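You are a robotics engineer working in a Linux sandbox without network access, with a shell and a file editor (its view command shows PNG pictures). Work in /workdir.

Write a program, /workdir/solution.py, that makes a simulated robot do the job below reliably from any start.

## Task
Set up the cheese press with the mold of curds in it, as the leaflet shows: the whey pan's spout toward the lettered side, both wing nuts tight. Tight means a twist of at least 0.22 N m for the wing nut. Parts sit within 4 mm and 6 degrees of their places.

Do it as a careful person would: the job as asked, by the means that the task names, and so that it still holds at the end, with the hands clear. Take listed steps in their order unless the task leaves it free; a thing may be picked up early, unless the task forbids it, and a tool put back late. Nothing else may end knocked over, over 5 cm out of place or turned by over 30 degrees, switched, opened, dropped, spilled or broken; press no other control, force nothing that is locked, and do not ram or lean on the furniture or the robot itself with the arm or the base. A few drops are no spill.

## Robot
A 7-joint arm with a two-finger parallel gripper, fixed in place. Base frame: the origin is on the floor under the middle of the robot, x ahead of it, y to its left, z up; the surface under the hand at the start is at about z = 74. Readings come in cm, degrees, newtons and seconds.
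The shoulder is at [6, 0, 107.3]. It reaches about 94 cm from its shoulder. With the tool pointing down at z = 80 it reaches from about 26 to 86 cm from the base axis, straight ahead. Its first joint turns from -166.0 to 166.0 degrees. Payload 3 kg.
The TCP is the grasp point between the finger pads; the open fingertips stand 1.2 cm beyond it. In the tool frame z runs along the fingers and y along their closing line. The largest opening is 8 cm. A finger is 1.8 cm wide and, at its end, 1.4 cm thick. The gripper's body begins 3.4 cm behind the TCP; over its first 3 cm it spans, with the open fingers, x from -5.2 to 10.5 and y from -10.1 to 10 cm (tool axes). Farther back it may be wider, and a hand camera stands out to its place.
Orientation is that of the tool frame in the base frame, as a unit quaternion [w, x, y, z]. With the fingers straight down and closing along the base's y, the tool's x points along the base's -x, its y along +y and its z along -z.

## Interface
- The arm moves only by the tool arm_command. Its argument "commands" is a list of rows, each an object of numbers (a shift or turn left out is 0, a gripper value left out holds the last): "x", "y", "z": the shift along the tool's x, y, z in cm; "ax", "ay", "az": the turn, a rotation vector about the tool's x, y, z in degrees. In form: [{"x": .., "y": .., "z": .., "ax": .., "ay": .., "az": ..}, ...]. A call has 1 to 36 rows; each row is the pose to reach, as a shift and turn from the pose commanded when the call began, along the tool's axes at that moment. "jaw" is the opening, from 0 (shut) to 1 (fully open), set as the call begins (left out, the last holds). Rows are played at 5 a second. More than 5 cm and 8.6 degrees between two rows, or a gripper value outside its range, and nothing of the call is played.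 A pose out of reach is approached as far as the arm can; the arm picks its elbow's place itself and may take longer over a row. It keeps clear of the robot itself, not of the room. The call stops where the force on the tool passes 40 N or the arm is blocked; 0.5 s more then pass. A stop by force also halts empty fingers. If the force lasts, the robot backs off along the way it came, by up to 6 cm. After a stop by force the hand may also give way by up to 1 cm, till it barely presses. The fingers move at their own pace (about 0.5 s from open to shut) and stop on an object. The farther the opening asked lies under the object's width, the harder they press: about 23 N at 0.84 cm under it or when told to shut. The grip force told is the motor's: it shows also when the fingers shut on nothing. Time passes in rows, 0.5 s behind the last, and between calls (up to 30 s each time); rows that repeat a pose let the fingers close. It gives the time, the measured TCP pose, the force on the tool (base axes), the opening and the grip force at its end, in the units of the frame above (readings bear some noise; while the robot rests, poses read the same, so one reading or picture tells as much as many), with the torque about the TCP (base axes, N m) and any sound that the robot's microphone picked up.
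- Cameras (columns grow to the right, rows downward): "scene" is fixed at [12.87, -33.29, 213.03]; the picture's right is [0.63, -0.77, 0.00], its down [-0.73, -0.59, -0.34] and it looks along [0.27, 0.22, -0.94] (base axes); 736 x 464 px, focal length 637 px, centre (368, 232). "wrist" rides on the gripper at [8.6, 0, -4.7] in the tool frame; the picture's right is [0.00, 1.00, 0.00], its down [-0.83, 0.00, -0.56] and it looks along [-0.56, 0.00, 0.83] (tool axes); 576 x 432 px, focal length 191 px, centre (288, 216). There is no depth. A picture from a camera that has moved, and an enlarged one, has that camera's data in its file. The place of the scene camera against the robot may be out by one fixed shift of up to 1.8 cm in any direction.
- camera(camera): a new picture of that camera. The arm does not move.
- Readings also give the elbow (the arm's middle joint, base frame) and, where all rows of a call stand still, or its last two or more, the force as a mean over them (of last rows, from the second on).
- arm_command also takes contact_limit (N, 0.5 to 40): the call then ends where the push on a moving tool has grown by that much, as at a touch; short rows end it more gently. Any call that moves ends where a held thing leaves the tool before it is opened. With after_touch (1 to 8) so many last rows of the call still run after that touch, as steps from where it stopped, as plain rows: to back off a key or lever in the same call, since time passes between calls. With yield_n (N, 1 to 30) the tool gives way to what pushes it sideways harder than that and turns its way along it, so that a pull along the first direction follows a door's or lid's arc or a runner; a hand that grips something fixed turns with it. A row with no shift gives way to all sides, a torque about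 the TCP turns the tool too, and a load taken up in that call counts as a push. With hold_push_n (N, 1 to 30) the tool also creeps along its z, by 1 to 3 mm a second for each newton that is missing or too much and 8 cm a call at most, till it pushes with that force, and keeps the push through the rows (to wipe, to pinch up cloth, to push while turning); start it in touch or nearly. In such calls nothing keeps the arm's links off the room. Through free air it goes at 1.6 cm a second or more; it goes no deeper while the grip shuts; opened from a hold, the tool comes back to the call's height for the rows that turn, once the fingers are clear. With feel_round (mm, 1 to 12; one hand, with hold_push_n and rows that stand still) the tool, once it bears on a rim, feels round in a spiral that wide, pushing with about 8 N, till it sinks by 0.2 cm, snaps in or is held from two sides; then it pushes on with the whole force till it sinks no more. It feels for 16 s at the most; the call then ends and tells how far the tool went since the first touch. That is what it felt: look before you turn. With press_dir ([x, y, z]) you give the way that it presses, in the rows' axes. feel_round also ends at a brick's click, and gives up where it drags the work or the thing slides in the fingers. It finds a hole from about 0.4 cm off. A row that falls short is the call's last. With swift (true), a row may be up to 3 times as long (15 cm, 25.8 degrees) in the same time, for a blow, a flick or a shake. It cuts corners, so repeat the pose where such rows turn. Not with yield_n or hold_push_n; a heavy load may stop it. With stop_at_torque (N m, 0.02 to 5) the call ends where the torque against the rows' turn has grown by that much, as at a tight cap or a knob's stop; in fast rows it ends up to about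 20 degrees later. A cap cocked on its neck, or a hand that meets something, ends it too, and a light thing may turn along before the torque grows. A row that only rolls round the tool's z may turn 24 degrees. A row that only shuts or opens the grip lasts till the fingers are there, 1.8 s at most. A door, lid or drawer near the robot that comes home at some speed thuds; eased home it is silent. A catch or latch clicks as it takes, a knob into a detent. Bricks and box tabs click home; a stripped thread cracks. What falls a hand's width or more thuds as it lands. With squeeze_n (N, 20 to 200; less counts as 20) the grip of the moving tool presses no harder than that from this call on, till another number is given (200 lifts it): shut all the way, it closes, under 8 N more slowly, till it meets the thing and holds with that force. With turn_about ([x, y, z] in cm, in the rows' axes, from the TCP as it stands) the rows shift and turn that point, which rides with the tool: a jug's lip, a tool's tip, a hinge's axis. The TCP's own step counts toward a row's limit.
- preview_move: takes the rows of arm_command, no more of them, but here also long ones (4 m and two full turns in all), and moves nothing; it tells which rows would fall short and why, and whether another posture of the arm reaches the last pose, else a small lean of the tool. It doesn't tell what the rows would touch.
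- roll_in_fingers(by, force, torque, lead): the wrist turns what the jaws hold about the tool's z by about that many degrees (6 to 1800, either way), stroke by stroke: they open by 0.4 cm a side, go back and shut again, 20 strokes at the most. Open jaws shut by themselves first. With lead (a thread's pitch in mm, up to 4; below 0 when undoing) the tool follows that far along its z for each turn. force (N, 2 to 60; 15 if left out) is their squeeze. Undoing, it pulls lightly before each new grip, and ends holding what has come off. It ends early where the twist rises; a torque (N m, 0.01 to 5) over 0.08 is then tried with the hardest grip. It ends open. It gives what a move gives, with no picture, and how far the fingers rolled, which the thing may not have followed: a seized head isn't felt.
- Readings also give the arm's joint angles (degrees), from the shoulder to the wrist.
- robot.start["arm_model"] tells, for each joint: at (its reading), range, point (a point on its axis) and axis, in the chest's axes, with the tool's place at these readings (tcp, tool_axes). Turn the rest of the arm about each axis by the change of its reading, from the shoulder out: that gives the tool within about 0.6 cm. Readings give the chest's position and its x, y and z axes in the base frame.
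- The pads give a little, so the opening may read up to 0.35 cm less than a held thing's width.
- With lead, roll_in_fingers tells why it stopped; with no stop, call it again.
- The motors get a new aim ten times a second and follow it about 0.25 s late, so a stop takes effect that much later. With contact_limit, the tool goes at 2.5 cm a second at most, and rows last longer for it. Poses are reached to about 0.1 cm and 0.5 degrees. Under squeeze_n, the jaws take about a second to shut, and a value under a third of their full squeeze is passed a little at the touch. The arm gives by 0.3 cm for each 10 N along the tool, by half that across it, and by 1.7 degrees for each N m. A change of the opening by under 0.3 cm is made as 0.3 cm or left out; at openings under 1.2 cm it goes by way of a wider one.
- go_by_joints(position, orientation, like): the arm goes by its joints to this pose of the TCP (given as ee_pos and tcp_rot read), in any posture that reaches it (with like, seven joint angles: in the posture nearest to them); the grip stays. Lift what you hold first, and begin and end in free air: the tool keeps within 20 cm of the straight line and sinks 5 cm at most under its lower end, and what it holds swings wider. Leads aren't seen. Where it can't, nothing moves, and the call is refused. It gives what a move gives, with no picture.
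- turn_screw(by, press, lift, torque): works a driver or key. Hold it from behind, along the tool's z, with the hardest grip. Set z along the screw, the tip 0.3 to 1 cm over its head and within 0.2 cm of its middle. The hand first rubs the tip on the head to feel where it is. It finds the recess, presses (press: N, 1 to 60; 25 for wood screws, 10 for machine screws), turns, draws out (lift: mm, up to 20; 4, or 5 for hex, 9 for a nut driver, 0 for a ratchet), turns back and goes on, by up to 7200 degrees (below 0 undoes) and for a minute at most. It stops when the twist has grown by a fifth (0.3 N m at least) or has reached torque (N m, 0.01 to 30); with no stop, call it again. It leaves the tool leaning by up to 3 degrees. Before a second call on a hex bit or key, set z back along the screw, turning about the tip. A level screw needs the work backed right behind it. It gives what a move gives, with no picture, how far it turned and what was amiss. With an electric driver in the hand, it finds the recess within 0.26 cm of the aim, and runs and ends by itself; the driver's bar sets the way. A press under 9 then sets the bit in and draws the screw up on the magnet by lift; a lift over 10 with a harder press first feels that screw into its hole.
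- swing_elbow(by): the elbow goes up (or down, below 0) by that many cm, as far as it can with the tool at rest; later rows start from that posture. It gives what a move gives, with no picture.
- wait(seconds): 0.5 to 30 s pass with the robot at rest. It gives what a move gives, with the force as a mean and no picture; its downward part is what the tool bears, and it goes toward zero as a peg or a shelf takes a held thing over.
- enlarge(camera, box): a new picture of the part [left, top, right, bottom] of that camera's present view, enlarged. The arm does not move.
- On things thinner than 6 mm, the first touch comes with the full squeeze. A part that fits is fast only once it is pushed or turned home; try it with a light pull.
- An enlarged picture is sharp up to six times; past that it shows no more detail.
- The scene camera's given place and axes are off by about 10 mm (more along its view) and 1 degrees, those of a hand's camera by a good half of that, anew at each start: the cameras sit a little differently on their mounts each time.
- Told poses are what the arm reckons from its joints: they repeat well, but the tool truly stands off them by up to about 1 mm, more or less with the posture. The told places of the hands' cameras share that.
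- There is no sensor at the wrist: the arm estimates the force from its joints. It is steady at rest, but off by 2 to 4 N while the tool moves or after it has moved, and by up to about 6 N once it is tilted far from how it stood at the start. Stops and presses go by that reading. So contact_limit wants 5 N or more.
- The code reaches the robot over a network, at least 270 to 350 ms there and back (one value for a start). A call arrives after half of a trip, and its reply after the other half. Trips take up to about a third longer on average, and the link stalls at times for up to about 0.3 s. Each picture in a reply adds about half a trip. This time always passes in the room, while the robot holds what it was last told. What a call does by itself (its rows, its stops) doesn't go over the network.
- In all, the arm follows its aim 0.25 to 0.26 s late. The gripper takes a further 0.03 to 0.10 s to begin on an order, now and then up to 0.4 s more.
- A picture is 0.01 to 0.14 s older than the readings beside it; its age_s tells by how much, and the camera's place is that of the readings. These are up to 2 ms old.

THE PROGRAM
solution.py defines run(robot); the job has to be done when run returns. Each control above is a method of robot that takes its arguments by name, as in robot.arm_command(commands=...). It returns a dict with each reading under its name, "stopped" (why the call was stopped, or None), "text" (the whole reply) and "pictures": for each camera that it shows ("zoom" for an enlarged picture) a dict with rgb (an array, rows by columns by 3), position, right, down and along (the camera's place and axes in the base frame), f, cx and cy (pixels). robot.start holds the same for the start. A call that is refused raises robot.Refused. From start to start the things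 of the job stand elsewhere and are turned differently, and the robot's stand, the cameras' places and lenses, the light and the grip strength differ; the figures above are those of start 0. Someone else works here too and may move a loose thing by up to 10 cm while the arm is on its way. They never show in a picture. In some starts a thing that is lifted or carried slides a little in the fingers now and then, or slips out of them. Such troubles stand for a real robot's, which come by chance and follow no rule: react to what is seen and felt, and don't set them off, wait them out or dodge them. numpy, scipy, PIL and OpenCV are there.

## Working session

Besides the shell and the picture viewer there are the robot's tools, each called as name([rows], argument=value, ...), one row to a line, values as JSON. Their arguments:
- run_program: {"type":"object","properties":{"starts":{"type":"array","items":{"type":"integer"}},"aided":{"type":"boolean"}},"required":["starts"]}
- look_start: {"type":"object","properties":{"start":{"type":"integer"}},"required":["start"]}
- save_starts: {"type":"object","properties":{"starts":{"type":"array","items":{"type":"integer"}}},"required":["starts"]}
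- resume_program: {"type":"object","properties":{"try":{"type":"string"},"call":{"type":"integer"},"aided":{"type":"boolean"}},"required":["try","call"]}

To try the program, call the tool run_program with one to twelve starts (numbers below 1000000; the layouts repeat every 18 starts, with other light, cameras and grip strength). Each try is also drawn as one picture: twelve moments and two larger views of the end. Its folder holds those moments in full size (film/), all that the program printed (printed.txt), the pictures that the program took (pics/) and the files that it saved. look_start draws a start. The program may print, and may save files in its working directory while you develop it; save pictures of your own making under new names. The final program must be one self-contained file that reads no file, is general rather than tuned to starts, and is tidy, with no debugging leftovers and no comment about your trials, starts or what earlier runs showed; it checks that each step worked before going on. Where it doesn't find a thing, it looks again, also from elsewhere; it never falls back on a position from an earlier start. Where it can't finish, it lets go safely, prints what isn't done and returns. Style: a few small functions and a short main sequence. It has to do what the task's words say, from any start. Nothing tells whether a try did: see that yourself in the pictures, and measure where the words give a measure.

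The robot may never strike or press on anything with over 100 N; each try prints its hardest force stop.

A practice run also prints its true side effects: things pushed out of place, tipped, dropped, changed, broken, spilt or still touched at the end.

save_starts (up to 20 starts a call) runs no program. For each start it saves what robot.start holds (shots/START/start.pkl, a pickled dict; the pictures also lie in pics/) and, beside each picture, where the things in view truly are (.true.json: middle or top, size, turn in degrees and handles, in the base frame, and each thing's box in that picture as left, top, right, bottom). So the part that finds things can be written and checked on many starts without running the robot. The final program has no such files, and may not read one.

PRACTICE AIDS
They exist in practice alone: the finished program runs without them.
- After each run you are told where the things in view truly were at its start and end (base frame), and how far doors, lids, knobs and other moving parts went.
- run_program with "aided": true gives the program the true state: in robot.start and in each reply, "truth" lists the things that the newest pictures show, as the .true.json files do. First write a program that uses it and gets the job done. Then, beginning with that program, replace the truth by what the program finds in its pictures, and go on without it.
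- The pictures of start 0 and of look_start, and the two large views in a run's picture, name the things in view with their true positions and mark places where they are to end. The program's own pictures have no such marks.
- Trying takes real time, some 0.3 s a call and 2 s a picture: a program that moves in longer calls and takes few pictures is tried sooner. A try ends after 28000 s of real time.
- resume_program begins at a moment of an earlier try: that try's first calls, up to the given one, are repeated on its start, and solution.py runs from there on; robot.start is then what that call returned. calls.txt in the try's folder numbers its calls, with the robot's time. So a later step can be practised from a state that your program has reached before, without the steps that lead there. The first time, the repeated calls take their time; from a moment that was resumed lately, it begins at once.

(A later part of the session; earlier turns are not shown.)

```bash
cd /workdir; ls dev/src; wc -l dev/src/*.py; cat dev/src/60_steps.py
```

```text
10_geometry.py
20_parts.py
30_vision.py
40_find.py
50_arm.py
60_steps.py
  142 dev/src/10_geometry.py
  200 dev/src/20_parts.py
  190 dev/src/30_vision.py
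  169 dev/src/40_find.py
  313 dev/src/50_arm.py
  591 dev/src/60_steps.py
 1605 total


# ---------------------------------------------------------------- what is where

SAFE, LEEWAY = TABLE + 29.0, 4.0
HELD, SLID = np.array([0.06, 0.04, 0.06, 0.7, 0.7, 0.7]), np.array([0.4, 0.05, 0.4, 1.0, 6.0, 1.5])


class Bench:
    """The things on the table as far as they are known, and the looks that keep them known."""

    def __init__(self, robot):
        self.arm, self.chain = Arm(robot), Chain(robot.start)
        self.things, self.press, self.scenery, self.top = [], None, np.zeros((0, 3)), None
        self.held, self.hold, self.last_seen, self.refuted = None, None, {}, []

    def obstacles(self, without=None, axis=None):
        points = np.vstack([self.scenery] + [apply(t.at, t.kind.shape.cloud) for t in self.things if t is not without])
        if axis is not None:
            points = points[np.linalg.norm(points[:, :2] - axis[:2, 3], axis=1) > 0.7]
        return cKDTree(points)

    def others(self, thing, shift=np.eye(4)):
        """What may hide a thing; with shift, as it would stand if the press had moved so."""
        if self.held:
            self.held.at = self.arm.at @ self.hold
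        return [(t.kind.shape, shift @ t.at if t.seated else t.at) for t in self.things
                if t is not thing and (t is self.held or apart(t.at, thing.at) < 25)]

    def bulk(self, at):
        """Points that line the hand and its load at a pose."""
        load = [apply(self.hold, self.held.kind.shape.points)] if self.held else []
        return apply(at, np.vstack([hand_balls(8.0)[:, :3], *load]))

    def leeway(self, tools):
        """How far the hand and its load stay from the walls at each pose, as far as that matters."""
        gaps = cKDTree(self.scenery).query([self.bulk(at) for at in tools], distance_upper_bound=LEEWAY)[0]
        return np.minimum(gaps.min(axis=1), LEEWAY)

    def aloft(self, at, swivel=0.0):
        """The pose over another at which the hand and its load pass over everything, and its joint angles."""
        at = raised(at, max(SAFE - self.bulk(at)[:, 2].min(), 0))
        outward = unit(at[:2, 3] - SHOULDER) * np.sign(np.hypot(*at[:2, 3]) - 55)
        tools = np.array([pose(*-back * outward) @ at for back in range(0, 20, 2)])
        joints, margin = self.chain.solve(tools, np.full(len(tools), swivel))
        k = np.argmax(self.leeway(tools) + (margin > 4) * (joints[:, 3] > 38))
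        return tools[k], joints[k]

    def rise(self):
        up = self.aloft(self.arm.at)[0]
        if up[2, 3] > self.arm.at[2, 3] + 0.5:
            self.arm.go(up)

    def travel(self, at, swivel=0.0):
        """Up and across, to the air over a pose. An elbow that stands aside would drift far out on the way."""
        arm = self.arm
        self.rise()
        goal, joints = self.aloft(at, swivel)
        if apart(arm.at, goal) > 10:
            self.set_elbow(arm.at, 0, 20)
        paths = [arm.arc(goal, joints[6], bow) for bow in (0, 8, 16, 24)]
        arm.glide(max(paths, key=lambda path: self.leeway(path).min()))
        self.set_elbow(goal, swivel, 10)
        if abs(swivel - arm.joints[2]) > 30:
            raise Trouble('the elbow does not swing into place')

    def set_elbow(self, at, swivel, slack):
        """Swings the third joint to an angle, in steps. An upright upper arm cannot, so the hand draws in for it."""
        arm = self.arm
        where = pose(*-7 * unit(at[:2, 3] - SHOULDER)) @ at if abs(arm.joints[1]) < 6 else at
        for most in 30, 30, 18, 40:
            if abs(off := swivel - arm.joints[2]) > slack:
                arm.swing(where, self.chain.solve(where[None], [arm.joints[2] + np.clip(off, -most, most)])[0][0])
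        if apart(arm.at, at) > 2:
            arm.go(at)

    def lookout(self, azimuth, radius=38, height=48, twist=0):
        self.travel(unpolar([azimuth, radius, TABLE + height, twist, 0, 0]))
        return self.arm.panorama()

    def find_press(self):
        """Finds the press. Gives wide pictures of the table."""
        for azimuth in 30, 0, 60:
            self.press = Survey([self.lookout(azimuth)], []).find(PRESS, 0.3)
            if self.press and (wide := self.calibrate()):
                self.things.append(self.press)
                return wide
        raise Trouble('the press is not to be seen')

    def calibrate(self):
        """Sees the press from all round and from afar, which gives its pose and the error of the camera's mount."""
        press, views, fits = self.press, [], []
        for turn, lean, height in ((-90, 20, 34), (-90, 0, 31), (0, 0, 32), (0, 25, 34), (45, 0, 41), (90, 0, 31),
                                   (90, 20, 34), (170, 0, 32)):
            self.travel(tool_pose(*press.at[:2, 3], TABLE + height, bearing(press.at)[0] + 180 + turn, lean))
            views.append(self.arm.look(press.points, 2.0))
        at, mount = search(PRESS.shape, press.at, views, [2, 2, 0, 0, 0, 5], 0.4), self.arm.mount.copy()
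        for reach in 1.2, 0.5:
            at = fit(PRESS.shape, at, views, [2, 2, 0, 0, 0, 5], reach, mount=mount)[0]
        for turn in 0, 180:
            start = search(PRESS.shape, at @ pose(rz=turn), views, [0.2, 0.6, 0, 0, 0, 0], 0.1)
            fits.append(fit(PRESS.shape, start, views, [1, 1, 0, 0, 0, 3], 0.4, mount=mount) + (mount.copy(),))
        press.at, quality, mount = max(fits, key=lambda f: f[1])
        if quality < 0.5:
            return None
        self.arm.mount, wide = mount, [self.lookout(bearing(press.at)[0] + aside) for aside in (32, 0, -32)]
        for reach in 0.6, 0.4:
            press.at = fit(PRESS.shape, press.at, views + wide, [1, 1, 0, 0, 0, 3], reach, mount=mount)[0]
        return wide

    def find_parts(self, views):
        """Finds the parts in wide pictures, or else by looking further. What is left over in those is scenery."""
        survey = Survey(views, self.things)
        self.things += filter(None, [survey.find(LEAFLET, 0.3)] + [survey.find(kind) for kind in LARGEST_FIRST])
        self.scenery, self.top = survey.scenery(), survey.top
        for kind in dict.fromkeys(LARGEST_FIRST):
            self.loose(kind)
        self.scenery = Survey(views, self.things, self.top).scenery()

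    def loose(self, kind):
        """The parts of a kind that are not yet seated, once those that are missing have been looked for."""
        for _ in range(LARGEST_FIRST.count(kind) - sum(t.kind.name == kind.name for t in self.things)):
            self.things += filter(None, [self.seek(kind)])
        return [t for t in self.things if t.kind.name == kind.name and not t.seated]

    def seek(self, kind):
        """Looks for a part where it was seen last, then all over the table, then for one that lies on something."""
        last = self.last_seen.get(kind.name, self.press.at)
        (azimuth, radius), (ahead, over_press) = bearing(last), bearing(self.press.at)
        fallen, surveys = [other for other in FALLEN if other.upright is kind and kind.name in self.last_seen], []
        for lookout in ((azimuth, np.clip(radius - 6, 38, 66), 38), (ahead + 32,), (ahead - 32,), (ahead, over_press),
                        *[(ahead, over_press, 44, twist) for twist in (90, -90, 170)]):
            surveys.append(Survey([self.lookout(*lookout)], self.things, self.top))
            thing = surveys[-1].find(kind, 0.45, fallen, self.refuted)
            if thing and (thing.kind is not LYING_MOLD or self.check_ends(thing)):
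                askew = repeats(thing, self.refuted) and self.seek_askew(thing.kind, thing.at)
                return askew or thing
        seats = [(self.press.at @ pose(x, 0, z), kind.entry) for other, x, z in STEPS if other is kind]
        hints = (survey.find_askew(kind, self.things, at) for survey in surveys for _, at in survey.guesses(kind)[:3])
        for place in itertools.chain(seats, [(on_table(last),)], ((on_table(hint.at),) for hint in hints if hint)):
            if thing := self.seek_askew(kind, *place):
                return thing
        self.refuted.clear()

    def seek_askew(self, kind, place, *height):
        azimuth, radius = bearing(place)
        views = [self.lookout(azimuth, np.clip(radius, 38, 66), 36, twist) for twist in (-90, 0, 90)]
        return Survey(views, [], self.top).find_askew(kind, self.things, place, *height)

    def check_ends(self, thing):
        """Sees a lying mold from both ends, since from above they look alike. Gives whether it is one."""
        ends, views = [thing.at, thing.at @ pose(rz=180)], []
        for at in ends:
            self.travel(at @ tool_pose(0, 7, 30, 90))
            views.append(self.arm.look(thing.points, 3.0))
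        found = [locate(thing.kind, at, views, 2.0, 12, self.others(thing)) for at in ends]
        NOTE(' ends', [f[1] for f in found])
        thing.at, quality = max(found, key=lambda f: f[1])
        return quality > 0.25

    def forget(self, thing):
        self.things.remove(thing)
        self.last_seen[thing.kind.name] = thing.at

    def refute(self, thing, why):
        self.things.remove(thing)
        self.refuted.append(thing)
        self.last_seen.setdefault(thing.kind.name, thing.at)
        return Trouble(f'the {thing.kind.name} {why}')

    def sight(self, thing, shift, turn, least=0.5):
        """Looks at a resting thing anew; it has to be about where it was."""
        view = self.arm.look(thing.points, shift + 0.5)
        at, quality = locate(thing.kind, thing.at, [view], shift, turn, self.others(thing))
        if quality < least * thing.kind.vivid:
            raise self.refute(thing, 'is not where it was')
        thing.at = at

    def check_spout(self, pan):
        """The pan is square but for its spout, so that is looked for on all four sides."""
        sides = [pan.at @ pose(rz=turn) for turn in (0, 90, 180, 270)]
        view = self.arm.look(np.vstack([apply(at, SPOUT.points) for at in sides]))
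        found = [fit(SPOUT, at, [view], 0.1 * LEVEL, 0.15, self.others(pan) + [(PAN_SHAPE, at)])[1] for at in sides]
        NOTE('spout', np.array(found))
        if np.argmax(found):
            pan.at = sides[np.argmax(found)]
            raise Trouble("the whey pan's spout is on another side")

    def fit_press(self, at):
        view, others = self.arm.look(apply(at, PRESS.shape.points)), self.others(self.press, at @ inv(self.press.at))
        if len(view.edges(PRESS.shape, at, others)[0]) < 80:
            return at, 0.0
        return fit(PRESS.shape, at, [view], [0.1, 0.1, 0, 0, 0, 0.4], 0.25, others)

    def check_press(self):
        """Follows the press, and what is on it, if it has been nudged or moved. Gives whether it was seen."""
        press = self.press
        at, quality = self.fit_press(press.at)
        if 0 < quality < 0.65:
            load = [(self.held.kind.shape, self.held.at)] if self.held else []
            moved = self.fit_press(locate(PRESS, press.at, [self.arm.look()], 11, 25, load)[0])
            at, quality = max((at, quality), moved, key=lambda f: f[1])
        if quality > 0.5:
            shift = at @ inv(press.at)
            for thing in [press] + [t for t in self.things if t.seated]:
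                thing.at = shift @ thing.at
        return quality > 0.5

    def inspect(self):
        """Measures how the part sits in the fingers. A slide must fit clearly better, most of all a level one."""
        arm, thing = self.arm, self.held
        view = arm.look(apply(arm.at @ self.hold, thing.kind.shape.points))
        shape, others, thing.at = thing.kind.shape, self.others(thing), view.tool @ self.hold
        at, quality = fit(shape, thing.at, [view], HELD * thing.kind.settle, 0.3, others, view.tool)
        slid = search(shape, thing.at, [view], [0.9, 0, 0.9, 0, 14, 0], 0.15, others, view.tool)
        slid, better = fit(shape, slid, [view], SLID, 0.3, others, view.tool)
        slide = unpose(pose(*-view.tool[:3, 3]) @ slid @ inv(thing.at) @ pose(*view.tool[:3, 3]))
        if better > quality + 0.04 + 0.4 * np.linalg.norm(slide[:2]) + 0.02 * np.linalg.norm(slide[3:]):
            at, quality = slid, better
        if quality < 0.25 or not arm.holds:
            raise Trouble(f'the {thing.kind.name} is not in the fingers as it was')
        self.hold = inv(view.tool) @ at


# ---------------------------------------------------------------- taking and placing

NUDGES = [(0, 0), (0, 0), (1, 0), (-1, 0), (0, 1), (0, -1)]


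class Handling(Bench):
    def __init__(self, robot):
        super().__init__(robot)
        self.tried, self.opening = collections.Counter(), 8.0

    def seat(self, step):
        kind, x, z = step
        seat = self.press.at @ pose(x, 0, z)
        if kind in (FOLLOWER, PUSHER):
            seat[:2, 3] = next(t for t in self.things if t.kind is (MOLD if kind is FOLLOWER else FOLLOWER)).at[:2, 3]
        return pose(*seat[:3, 3], rz=bearing(seat)[0] + 70) if kind is NUT else seat

    def stance(self, kind, grip, at, obstacles):
        return best_stance(self.chain, [at @ pose(rz=turn) @ grip.at for turn in kind.turns()], grip, obstacles)

    def plan(self, thing, seat=None):
        """The cheapest way to take a thing and seat it; without a stance at the seat it has to be parked first."""
        kind, best = thing.kind, Plan(np.inf, thing)
        around, around_seat = self.obstacles(thing), self.obstacles(thing, seat)
        for cost, grip in sorted(((g.cost + self.tried[g], g) for g in kind.grips), key=lambda pair: pair[0]):
            if cost >= best.cost:
                break
            pick, put = self.stance(kind, grip, thing.at, around), None
            if grip.use == 'rake':
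                raked = apply(grip.drawn(pick.at) @ thing.at, kind.shape.cloud)
                if around.query(raked)[0].min() < 1:
                    continue
            if grip.use == 'tip':
                cost += self.stance(kind, grip, thing.at @ kind.tipped(grip.release), around).cost
            if grip.use == 'seat' and seat is not None and cost + pick.cost < best.cost:
                put = self.stance(kind, grip, seat, around_seat)
                put = put if put.cost < PARKING else None
            cost += pick.cost + (put.cost if put else PARKING)
            if cost < best.cost:
                best = Plan(cost, thing, grip, pick, put)
        return best

    def choose(self, step):
        """The plan for a step's part or, if that cannot be reached, for moving its nearest neighbour away."""
        loose = self.loose(step[0])
        if not loose:
            raise Trouble(f'the {step[0].name} is not to be seen')
        plan = min((self.plan(thing, self.seat(step)) for thing in loose), key=lambda p: p.cost)
        neighbours = [t for t in self.things if t.kind.grips and not t.seated and 0 < apart(t.at, plan.thing.at) < 22]
        for neighbour in sorted(neighbours, key=lambda t: apart(t.at, plan.thing.at)):
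            plan = plan if plan.grip else self.plan(neighbour)
        if not plan.grip:
            raise self.refute(loose[0], 'cannot be reached')
        return plan

    def reach(self, plan):
        """Brings the open fingers down round a part, which is checked on the way for having been moved."""
        arm, thing, grip = self.arm, plan.thing, plan.grip
        thing.at, self.opening = plan.pick.at @ inv(grip.at), grip.opening
        self.travel(plan.pick.at, plan.pick.swivel)
        arm.fingers(self.opening)
        care = 0.5 if grip.use == 'pinch' else 1
        self.sight(thing, 1.5, 12, 0.4 * care)
        if thing.kind is PAN:
            self.check_spout(thing)
        self.tried[grip] += 1
        back = grip.drawn(plan.pick.at, grip.use != 'rake')
        arm.sink(raised(back @ thing.at @ grip.at, 6))
        self.sight(thing, 0.5, 4, 0.55 * care)
        arm.sink(raised(back @ thing.at @ grip.at, 0 if back[:2, 3].any() else 2.5))
        arm.sink(thing.at @ grip.at, 8)

    def rake(self, plan):
        """Draws a bar that lies too far out to be gripped nearer, with a finger behind it."""
        arm, begin = self.arm, self.arm.at
        arm.move(plan.grip.drawn(begin) @ begin, 2.5, contact_limit=9)
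        plan.thing.at = pose(*(arm.at - begin)[:2, 3] * 0.9) @ plan.thing.at
        self.tried[plan.grip] -= 1
        arm.go(plan.grip.drawn(begin, -0.1) @ arm.at, 4)

    def grasp(self, plan):
        arm, thing, grip = self.arm, plan.thing, plan.grip
        arm.fingers(0, squeeze_n=thing.kind.squeeze)
        if not arm.holds or grip.use != 'pinch' and abs(arm.width - grip.width) > min(0.45, grip.width / 2):
            raise self.refute(thing, 'is not between the fingers')
        self.tried[grip] -= 1

    def tip(self, plan):
        """Stands up a fallen part that would swing in the fingers if its edge left the table."""
        arm, thing, grip = self.arm, plan.thing, plan.grip
        self.grasp(plan)
        self.forget(thing)
        angles = np.linspace(thing.kind.angle, grip.release, 31)[1:]
        path = [thing.at @ thing.kind.tipped(angle) @ grip.at for angle in angles]
        arm.play([unpose(inv(arm.at) @ at) for at in path], contact_limit=15)

    def lift(self, plan):
        arm, thing, grip = self.arm, plan.thing, plan.grip
        self.grasp(plan)
        self.held, self.hold = thing, inv(arm.at) @ thing.at
        arm.go(raised(arm.at, 3), 6)
        if grip.use != 'pinch':
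            self.inspect()
        if grip.use == 'turn':
            thing.kind, self.hold = grip.becomes or thing.kind.upright, self.hold @ inv(thing.kind.tipped(grip.release))

    def over(self, place, height):
        """The tool's pose that brings the held part over a place, turned as little as its symmetry allows."""
        turn, period = heading((inv(place) @ self.arm.at @ self.hold)[:2, 0]), self.held.kind.period
        return raised(place, height) @ pose(rz=turn - wrap(turn, period) if period else turn) @ inv(self.hold)

    def lower(self, place, height, depth=0.3):
        """Lets the held part down from a height till it bears on something. Gives how far over the place that is."""
        arm = self.arm
        arm.sink(self.over(place, height))
        arm.move(self.over(place, -depth), 2.0, contact_limit=7)
        if not arm.holds:
            raise Trouble(f'the {self.held.kind.name} left the fingers')
        return (arm.at @ self.hold)[2, 3] - place[2, 3]

    def let_go(self, place):
        arm, thing = self.arm, self.held
        thing.at = place @ pose(rz=heading((inv(place) @ arm.at @ self.hold)[:2, 0]))
        arm.fingers(self.opening)
        self.held = None

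    def park(self):
        """Sets the held part down where it has room and is easy to take. One that had a fall is then sought anew."""
        thing, kind, obstacles = self.held, self.held.kind, self.obstacles(self.held)
        outline = kind.shape.cloud[::len(kind.shape.cloud) // 60 + 1]
        inland = ~widened(~self.top, (np.abs(outline[:, :2]).max() + 5) / CELL) & (AWAY > 42) & (AWAY < 68)
        places = [pose(*xy, TABLE, rz=turn) for xy in CHART[::8, ::8][inland[::8, ::8]] for turn in kind.turns(45)]
        rooms = [obstacles.query(apply(at, outline) * [1, 1, 0] + [0, 0, TABLE + 1])[0].min() for at in places]
        best, place, stance = np.inf, None, None
        for n, k in enumerate(np.argsort(rooms)[:-150:-1]):
            if rooms[k] < 1 or n >= 24 and best < PARKING:
                break
            now = self.stance(kind, Grip(inv(self.hold), 0, self.opening), raised(places[k], 0.6), obstacles)
            later = self.stance(kind, kind.grips[0], places[k], obstacles)
            if now.cost + min(later.cost, PARKING) < best:
                best, place, stance = now.cost + min(later.cost, PARKING), places[k], now
        if not stance:
            raise Trouble(f'there is no room to set the {kind.name} down')
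        self.travel(stance.at, stance.swivel)
        self.lower(place, 2.5, 0.0)
        self.let_go(place)
        self.tried.update(grip for grip in kind.grips if grip.use in ('park', 'pinch'))
        if kind.name in self.last_seen:
            self.forget(thing)

    def carry(self, plan):
        """Brings the held part over the press and sees where that stands, from aside if the part hides it."""
        self.travel(plan.put.at, plan.put.swivel)
        self.inspect()
        above, seen = self.arm.at, self.check_press()
        for aside in sorted((above @ pose(y=y) for y in (12, -12)), key=lambda at: abs(bearing(at)[1] - 50)):
            if not seen:
                self.arm.go(aside)
                seen = self.check_press()
                self.arm.go(above)
        if not seen:
            raise Trouble('the press is not to be seen')

    def put(self, step):
        arm, thing, kind = self.arm, self.held, self.held.kind
        for nudge in NUDGES:
            arm.sink(self.over(self.seat(step), kind.entry + 1.5))
            self.check_press()
            self.inspect()
            rest = self.lower(pose(*0.2 * arm.at[:2, :2] @ nudge) @ self.seat(step), kind.entry + 0.5)
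            NOTE('seat', kind.name, rest)
            if rest < 0.45:
                break
            arm.go(raised(arm.at, kind.entry + 1 - rest), 4)
        else:
            raise Trouble(f'the {kind.name} does not go into its place')
        self.let_go(self.seat(step))
        arm.go(raised(arm.at, 5), 8)
        self.check_press()
        self.sight(thing, 0.5, 4, 0.45)
        off = unpose(inv(self.seat(step)) @ thing.at)
        if np.linalg.norm(off[:2]) > (0.45 if kind is SPRING else 0.3) or abs(wrap(off[5], kind.period or 1)) > 4:
            raise Trouble(f'the {kind.name} sits beside its place')
        thing.seated = True

    def recover(self, step=None):
        """Frees the hand. A part that has left it over its seat is first looked for there."""
        arm, thing = self.arm, self.held
        if thing:
            arm.fingers(0)
            thing.at = arm.at @ self.hold
            if arm.holds:
                self.park()
            elif step and thing.kind is step[0] and apart(thing.at, self.seat(step)) < 3:
                self.let_go(self.seat(step))
            else:
                self.held = None
                self.forget(thing)
        arm.fingers(self.opening)
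        self.rise()


# ---------------------------------------------------------------- the job

ATTEMPTS = 16           # at each step
TIGHT = 0.3             # N m: the twist asked for, with a margin for the error of its reading
FORK = 3.0              # the opening at which the fingers' edges drive a nut's wings
SNUG = TABLE + 21.95    # under this height a nut is about to meet the top bar


class Job(Handling):
    def rod_top(self, x):
        """Where the lines of sight to a rod's end from two sides meet. Leaves the wrist wound back."""
        arm, guess, eyes, rays = self.arm, self.press.at @ pose(x, 0, ROD_TOP), [], []
        for twist in -20, 160:
            arm.roll_to(twist)
            view = arm.look(apply(guess, [(0, 0, 0), (0, 0, -1)]), 0.8)
            end = search(ROD_END, guess, [view], [0.6, 0.6, 0, 0, 0, 0], 0.1)
            end, quality = fit(ROD_END, end, [view], [0.3, 0.3, 0, 0, 0, 0], 0.15)
            if quality < 0.45:
                raise Trouble("the rod's end is not to be seen")
            eyes.append(view.at[:3, 3])
            rays.append(end[:3, 3] - eyes[-1])
        return eyes[1] + rays[1] * np.linalg.lstsq(np.transpose(rays), eyes[0] - eyes[1], rcond=None)[0][1]

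    def start_nut(self, step):
        """Sets the held nut on its rod's end, onto which it sinks a little. Misses push it askew, so few are made."""
        arm = self.arm
        for _ in range(3):
            arm.sink(self.over(self.seat(step), ROD_TOP - step[2] + 2.0))
            tip = self.rod_top(step[1])
            self.inspect()
            place = pose(*tip - [0, 0, 0.6], rz=heading((arm.at @ self.hold)[:2, 0]))
            nudge = NUDGES[self.tried[step] % len(NUDGES)]
            rest = self.lower(pose(*0.15 * arm.at[:2, :2] @ nudge) @ place, 1.0)
            NOTE('seat wing nut', rest)
            if rest < 0.25:
                return self.first_turn(place)
            self.tried[step] += 1
            arm.go(raised(arm.at, 1.5), 4)
        raise Trouble('the wing nut does not go onto its rod')

    def first_turn(self, place):
        """Turns the held nut into its thread. One that then does not sit straight is gripped again and undone."""
        arm, nut, begin = self.arm, self.held, self.arm.twist
        arm.screw(begin + 60, 12)
        self.let_go(place)
        try:
            self.sight_nut(nut)
        except Trouble:
            self.held = nut
            arm.fingers(0)
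            arm.roll_to(begin)
            raise
        nut.seated = True

    def sight_nut(self, nut):
        view = self.arm.look(nut.points)
        at = search(NUT.shape, nut.at, [view], [0.4, 0.4, 0, 0, 0, 90], 0.1)
        at, quality = fit(NUT.shape, at, [view], [0.1, 0.1, 0.1, 0, 0, 5], 0.2)
        if quality < 0.4:
            raise Trouble('a wing nut is not on its rod')
        nut.at = at

    def straddle(self, nut):
        """Brings the open fingers round a nut on its rod, with the wrist wound back."""
        arm, azimuth = self.arm, bearing(nut.at)[0]
        if not near(pose(*arm.at[:3, 3]), pose(*nut.at[:3, 3]), 3, 1):
            self.travel(tool_pose(*nut.at[:3, 3], azimuth + 270))
            arm.fingers(self.opening)
            self.check_press()
            self.sight_nut(nut)
            arm.sink(tool_pose(*nut.at[:3, 3] + [0, 0, 2], azimuth + 270))
        self.sight_nut(nut)
        twist = (heading(nut.at[:2, 0]) - azimuth - 10) % 180 - 15
        arm.roll_to(twist)
        arm.go(tool_pose(*nut.at[:3, 3] + [0, 0, 2], azimuth + 180 + twist), 4)

    def turn_nut(self, nut):
        """Gives a nut up to half a turn, with the fingers as a fork. Gives whether it is tight."""
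        arm = self.arm
        self.straddle(nut)
        arm.fingers(FORK)
        free = arm.torque
        if arm.screw(arm.twist + 60, 12 if nut.at[2, 3] > SNUG else 3):
            for _ in range(12):
                if arm.torque < free + 2 * TIGHT:
                    arm.play([(0, 0, 0, 0, 0, 1)] * 2)
        wound = arm.torque
        arm.fingers(self.opening)
        NOTE('twist', wound - arm.torque, nut.at[2, 3])
        return wound - arm.torque > TIGHT

    def run_down(self, nut):
        """Screws a nut down to just over the top bar, so that neither nut tips the bars."""
        for _ in range(20):
            if nut.at[2, 3] < SNUG + PITCH / 2:
                return True
            if self.turn_nut(nut) and nut.at[2, 3] > SNUG + PITCH:
                raise Trouble('a wing nut jams on its rod')
        nut.seated = False
        raise Trouble('a wing nut does not take its thread')

    def tighten(self):
        """Tightens the nuts in turn, till each one is still tight after the other."""
        tight = []
        for nut in [t for t in self.things if t.kind is NUT] * 12:
            tight.append(self.turn_nut(nut))
            if tight[-3:] == [True] * 3:
                return True
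        return False

    def install(self, step):
        """Takes a step of the leaflet one move further. Gives whether it is done."""
        kind = step[0]
        thing = next((t for t in self.things if t.kind is kind and t.seated and apart(t.at, self.seat(step)) < 3), None)
        if not thing:
            plan = self.choose(step)
            self.reach(plan)
            if plan.grip.use in ('rake', 'tip'):
                (self.rake if plan.grip.use == 'rake' else self.tip)(plan)
                return False
            self.lift(plan)
            if not plan.put:
                self.park()
                return False
            self.carry(plan)
            (self.start_nut if kind is NUT else self.put)(step)
            thing = plan.thing
        return kind is not NUT or self.run_down(thing)

    def insist(self, action, failure, *step):
        """Repeats an action till it is done, and frees the hand in between."""
        for attempt in range(ATTEMPTS):
            try:
                if attempt:
                    self.recover(*step)
                if action(*step):
                    return
            except Trouble as trouble:
                print(f'Again: {trouble}.')
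        raise Trouble(failure)

    def withdraw(self):
        """Leaves the hand empty and clear. A part that finds no better place is set down right where it is."""
        arm = self.arm
        with contextlib.suppress(Trouble):
            self.recover()
        if self.held:
            lowest = apply(arm.at @ self.hold, self.held.kind.shape.points)[:, 2].min()
            arm.move(raised(arm.at, TABLE - lowest), 2.5, contact_limit=7)
            self.let_go(arm.at @ self.hold)
        with contextlib.suppress(Trouble):
            self.travel(unpolar([bearing(arm.at)[0], 40, TABLE + 45, 0, 0, 0]))


def run(robot):
    job = Job(robot)
    try:
        job.find_parts(job.find_press())
        for step in STEPS:
            job.insist(job.install, f'the {step[0].name} is not in its place', step)
        job.insist(job.tighten, 'the wing nuts are not tight')
        print('The press is set up and both wing nuts are tight.')
    except Trouble as trouble:
        print(f'Not done: {trouble}.')
    job.withdraw()
```

```bash
cd /workdir; cat dev/src/20_parts.py
```

```text
# ---------------------------------------------------------------- the things of the job
# Each frame has its origin under the thing's middle. In the press's frame the rods stand on the
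# x axis, and the lettered side, the one with the two short cleats, faces -y, as the pan's spout does.

TABLE, SHOULDER = 74.0, np.array([6.0, 0.0])
BOARD, ROD_X, ROD_TOP = 3.38, 9.5, 23.13
PITCH = 0.125


def press_shape():
    cleat = BOARD, BOARD + 0.83
    pieces = [block((-12.96, 12.96), (-7.98, 8.47), (0, BOARD), 0.21), block((-4.48, 4.48), (6.52, 7.47), cleat, 0.16)]
    for s in (-1, 1):
        pieces += [block((s * 6.33, s * 7.27), (-4.47, 4.47), cleat, 0.16),
                   block((s * 3.03, s * 5.47), (-7.28, -6.33), cleat, 0.16),
                   lathe([(0.755, BOARD), (0.755, 4.0), (0, 4.0)], 6, s * ROD_X),
                   lathe([(0.405, 4.0), (0.405, ROD_TOP - 0.23), (0.303, ROD_TOP), (0, ROD_TOP)], 24, s * ROD_X)]
    return Shape(*pieces)


def pan_shapes():
    """The whole pan, and its spout alone."""
    out = -9.35, -6.05
    spout = [block((-1.35, 1.35), out, (0.2, 0.4))] + [block((s * 1.17, s * 1.36), out, (0.2, 1.2)) for s in (-1, 1)]
    return Shape(lathe([(6.06, 0), (6.06, 1.97), (5.82, 1.97), (5.82, 0.4), (0, 0.4)], 4), *spout), Shape(*spout)


def bar_shape(width, height):
    holes = [lathe([(0.6, height), (0.52, height), (0.52, 0)], 24, s * ROD_X) for s in (-1, 1)]
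    return Shape(block((-11.79, 11.79), (-width / 2, width / 2), (0, height)), *holes)


def nut_shape():
    wing = [(0.7, 1.25), (1.41, 2.42), (2.18, 2.42), (2.37, 1.62), (1.94, 0.82), (0.9, 0.45)]
    wings = [hull([(s * x, y, z) for x, z in wing for y in (-0.17, 0.17)]) for s in (-1, 1)]
    return Shape(lathe([(0.43, 0), (1.07, 0), (0.8, 1.25), (0.43, 1.25), (0.43, 0)], 32), *wings)


def on_table(at):
    return pose(*at[:2, 3], TABLE, rz=heading(at[:2, 0]))


def tool_pose(x, y, z, yaw=0.0, tilt=0.0):
    """Fingers down, the camera's side toward yaw; a positive tilt raises the camera's side."""
    return pose(x, y, z, rz=yaw) @ pose(rx=180) @ pose(ry=tilt)


@dataclass(eq=False)
class Grip:
    """A way to take a part: to 'seat' it, 'park' it in a better place, 'pinch' it out of a corner or 'rake' it nearer.

    A fallen part is brought back to a release angle, from which it settles: a light one by a 'turn' in the air, and a
    heavy one by a 'tip' over its edge.
    """
    at: np.ndarray          # the tool in the part's frame
    width: float
    opening: float
    cost: float = 0.0
    use: str = 'seat'
    pull: float = 0.0       # how far the hand draws back in raking, or else from how far back it comes in level
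    release: float = 0.0
    becomes: object = None  # the kind that a turn leaves, unless that is the upright one

    def drawn(self, tool, share=1.0):
        return pose(*-share * self.pull * unit(tool[:2, 2]))


def grips(width, opening, places, tilts=(0,), yaws=(0,), use='seat', rise=0.0, **more):
    """Each place with each tilt and yaw; rise (cm a degree) keeps a tilted fingertip's corner from dipping."""
    cost = {'park': 1, 'pinch': 4, 'rake': 5 - more.get('pull', 0) / 4, 'tip': more.get('release', 0) / 100}.get(use, 0)
    return [Grip(tool_pose(x, y, z + rise * abs(tilt), yaw, tilt), width, opening,
                 cost + 0.1 * n + abs(tilt - tilts[0]) / 40, use, **more)
            for (n, (x, y, z)), tilt, yaw in itertools.product(enumerate(places), tilts, yaws)]


def pinches(opening):
    """Rough grips from all sides for a small fallen part, which shifts in them as they shut."""
    return grips(0, opening, [(0, 0, 1.45)], (0, 20, 35), range(0, 360, 30), 'pinch', 0.008)


def bar_grips(width, height):
    """The tilt shows the camera one hole and keeps the camera over that hole's rod."""
    found = grips(width, width + 2.0, [(x, 0, height) for x in (0.5, 1.5, 2.5)], (18, 26))
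    found += grips(width, width + 2.4, [(x, 0, height + 0.1) for x in (0, 2.5, -2.5, 4.5, -4.5)],
                   (0, 20, -20, 35), use='park')
    for pull, (behind, z, tilts) in itertools.product((7.5, 4.5), ((1.8, 1.85, (30, 40)), (1.3, 2.4, (48,)))):
        found += grips(0, 7.0, [(x, width / 2 + behind, z) for x in (0, 6, -6)], tilts, (90,), 'rake', pull=pull)
    return found


@dataclass(eq=False)
class Kind:
    name: str
    shape: Shape
    period: int         # the least turn after which it looks the same; 0 if it is round
    tint: tuple         # brightness, redness and blueness against the table's, as logarithms
    level: float        # the height at which its footprint is looked for
    entry: float = 0.0  # how far over its seat its foot first meets something
    grips: list = ()
    clear: float = 1.0  # the share of its shape's edges that show well
    vivid: float = 1.0  # the same for a close look, against what other parts show there
    squeeze: int = 200
    settle: float = 1.0  # how far it may shift in the fingers without sliding, against a large part
    upright: object = None  # for a fallen part: the kind that it was, and the angle by which it lies tipped toward +y
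    angle: float = 0.0

    def turns(self, step=0):
        """The turns that leave it as it is, or with a step those that do not."""
        return np.arange(0, self.period or 1, step) if step else np.arange(0, 360, self.period or 15)

    def resting(self, angle):
        """The pose in which it touches the table when it is tipped by an angle."""
        points = apply(pose(rx=-angle), self.shape.points)
        return pose(0, -(points[:, 1].min() + points[:, 1].max()) / 2, -points[:, 2].min(), rx=-angle)

    def fallen(self, period, angle, ways, clear=1.0):
        shape = Shape((apply(self.resting(angle), self.shape.points), self.shape.faces))
        return replace(self, shape=shape, period=period, level=0.4 * shape.high[2], grips=ways, clear=clear,
                       upright=self, angle=angle)

    def tipped(self, angle):
        """How a fallen part moves when it is tipped back to an angle."""
        return self.upright.resting(angle) @ inv(self.upright.resting(self.angle))


TAN = 0.1, 0.085, -0.16
PRESS = Kind('press', press_shape(), 360, TAN, 3.0)
LEAFLET = Kind('leaflet', Shape(hull([(x, y + d, z) for x in (-21, 21) for y, z in ((-7.4, 0.15), (7.4, 26.3))
                                      for d in (0, 0.05)])),
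               360, (0.2, -0.05, 0.11), 0.0)
PAN_SHAPE, SPOUT = pan_shapes()
PAN = Kind('whey pan', PAN_SHAPE, 360, (0.05, -0.09, 0.18), 1.0, 0.9,
           grips(0.24, 2.0, [(0, 6, 2.25), (2, 6, 2.25), (-2, 6, 2.25), (3.2, -6, 2.25), (-3.2, -6, 2.25)],
                 (0, 12, -12), (0, 180), rise=0.018)
           + grips(0.24, 2.0, [(6, 0, 2), (-6, 0, 2)], (0, 20), (90, 270), use='park'), vivid=0.6)
MOLD = Kind('mold', Shape(lathe([(0, 0), (5.26, 0), (5.26, 8.17), (4.91, 8.17), (4.91, 5.4), (0, 5.4)], 64)),
            0, (0.1, -0.04, 0.07), 4.0, 1.9, grips(0.35, 2.6, [(0, 5.08, 7.6)], (0, 15, 30), (0, 180)), vivid=0.6)
FOLLOWER = Kind('follower disc',
                Shape(lathe([(0, 0), (4.55, 0), (4.8, 0.25), (4.8, 1.48), (1.1, 1.48), (1.1, 3.08), (0.9, 3.28),
                             (0, 3.28)], 64)),
                0, TAN, 1.2, 2.8, grips(2.2, 4.6, [(0, 0, 3.05)], (0, 12, -12, 24, 36)))
PUSHER = Kind('pusher block',
              Shape(lathe([(0, 3), (1.41, 0), (2.66, 0), (2.7, 0.04), (2.7, 4.28), (2.59, 4.39), (0, 4.39)], 48)),
              0, (-0.65, 0.24, -0.08), 2.2, 1.9, grips(5.4, 7.8, [(0, 0, 3.8)], (0, 12, -12, 24, -24, 36, 48)))
PRESSURE_BAR = Kind('pressure bar', bar_shape(4.18, 1.78), 180, TAN, 1.2, 8.2, bar_grips(4.2, 1.7))
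SPRING = Kind('spring', Shape(lathe([(0.72, 0), (0.9, 0), (1.0, 0.13), (1.0, 3.27), (0.72, 3.27), (0.72, 0)], 24)),
              0, (-0.2, -0.05, 0.12), 1.9, 6.4,
              grips(2.0, 4.0, [(0, 0, 3.5)], (0, 12, -12, 24, -24, 36)), 0.85, settle=0.3)
TOP_BAR = Kind('top bar', bar_shape(3.0, 1.59), 180, (-0.6, 0.55, 0.0), 1.0, 3.0, bar_grips(3.0, 1.65))
NUT = Kind('wing nut', nut_shape(), 180, (-0.75, 0.15, -0.42), 1.2, 1.4,
           grips(4.8, 6.8, [(0, 0, 2.0)], yaws=(90,))
           + grips(4.8, 6.8, [(0, 0, 2.0)], (15, -15, 30), (90,), use='park')
           + grips(0.34, 2.4, [(1.7, 0, 2.3)], (0, 15, -15, 30), (0, 180), use='park'), squeeze=20, settle=0.5)
LYING_SPRING = SPRING.fallen(180, 90, grips(2.0, 4.0, [(0, 1.2, 1.65)], (-30,), (90,), 'turn', release=4)
                             + grips(2.0, 4.0, [(0, 0, 1.6)], (0, 20, 35), (90,), 'park')
                             + grips(3.4, 5.4, [(0, 0, 1.6)], (0, 20, 35), use='park') + pinches(5.6), 0.7)
LYING_NUT = NUT.fallen(360, 110.4, grips(4.8, 6.8, [(0, 0.51, 1.56)], (-28,), (90,), 'turn', release=32)
                       + grips(4.8, 6.8, [(0, 0.52, 1.42)], (0, 12), (90, 270), 'park') + pinches(6.4))
UPTURNED_NUT = NUT.fallen(180, 180,
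                          grips(4.8, 6.8, [(0, 0, 1.65)], (-10,), (90,), 'turn', release=158, becomes=LYING_NUT)
                          + grips(4.8, 6.8, [(0, 0, 1.6)], (0, 15, 30), (90,), 'park') + pinches(6.4))
LYING_PUSHER = PUSHER.fallen(360, 90, grips(5.4, 7.8, [(0, 1.2, 3.3)], (-35,), (90,), 'turn')
                             + grips(5.4, 7.8, [(0, 0, 3.3)], (0, 25), (90, 270), 'park'))
UPTURNED_PUSHER = PUSHER.fallen(0, 180, grips(5.4, 7.8, [(0, 0.6, 3.6)], (-30,), (90,), 'turn', release=100,
                                              becomes=LYING_PUSHER)
                                + grips(5.4, 7.8, [(0, 0, 3.8)], (0, 25), use='park'), 0.87)
LYING_MOLD = MOLD.fallen(360, 90, [grip for release in (4, 35) for grip in grips(
    0.5, 2.6, [(5.05, 3.8, 5.26), (-5.05, 3.8, 5.26)], (44, 54), (270,), 'tip', pull=2.5, release=release)])
FALLEN = [LYING_SPRING, LYING_NUT, UPTURNED_NUT, LYING_PUSHER, UPTURNED_PUSHER, LYING_MOLD]
LARGEST_FIRST = [PAN, MOLD, PRESSURE_BAR, TOP_BAR, FOLLOWER, PUSHER, NUT, NUT, SPRING, SPRING]
ROD_END = Shape(lathe([(0.405, -1.2), (0.405, -0.23), (0.303, 0), (0, 0)], 24))

# The leaflet's steps: each part, and its place along the rods' line and over the table.
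STEPS = [(PAN, 0, BOARD), (MOLD, 0, 3.8), (FOLLOWER, 0, 9.15), (PUSHER, 0, 10.63), (PRESSURE_BAR, 0, 15.0),
         (SPRING, -ROD_X, 16.8), (SPRING, ROD_X, 16.8), (TOP_BAR, 0, 20.2), (NUT, -ROD_X, 21.8), (NUT, ROD_X, 21.8)]


@dataclass(eq=False)
class Thing:
    kind: Kind
    at: np.ndarray
    seated: bool = False

    @property
    def points(self):
        return apply(self.at, self.kind.shape.points)


@functools.cache
def hand_shape(opening):
    """The hand as its camera sees it, a little oversize."""
    pieces = [block((-2.1, 2.1), (-10, 10), (-11, -3.4))]
    for s in (-1, 1):
        def corners(profile):
            return [(x, s * (opening / 2 + y), z) for x in (-1.05, 1.05) for y, z in profile]
        pieces += [hull(corners([(-0.05, 1.25), (1.5, 1.25), (1.5, -0.6), (-0.05, -0.6)])),
                   hull(corners([(0.7, -0.4), (1.7, -0.4), (2.9, -2.2), (2.9, -3.5), (1.2, -3.5), (1.2, -2.0)]))]
    return Shape(*pieces)
```

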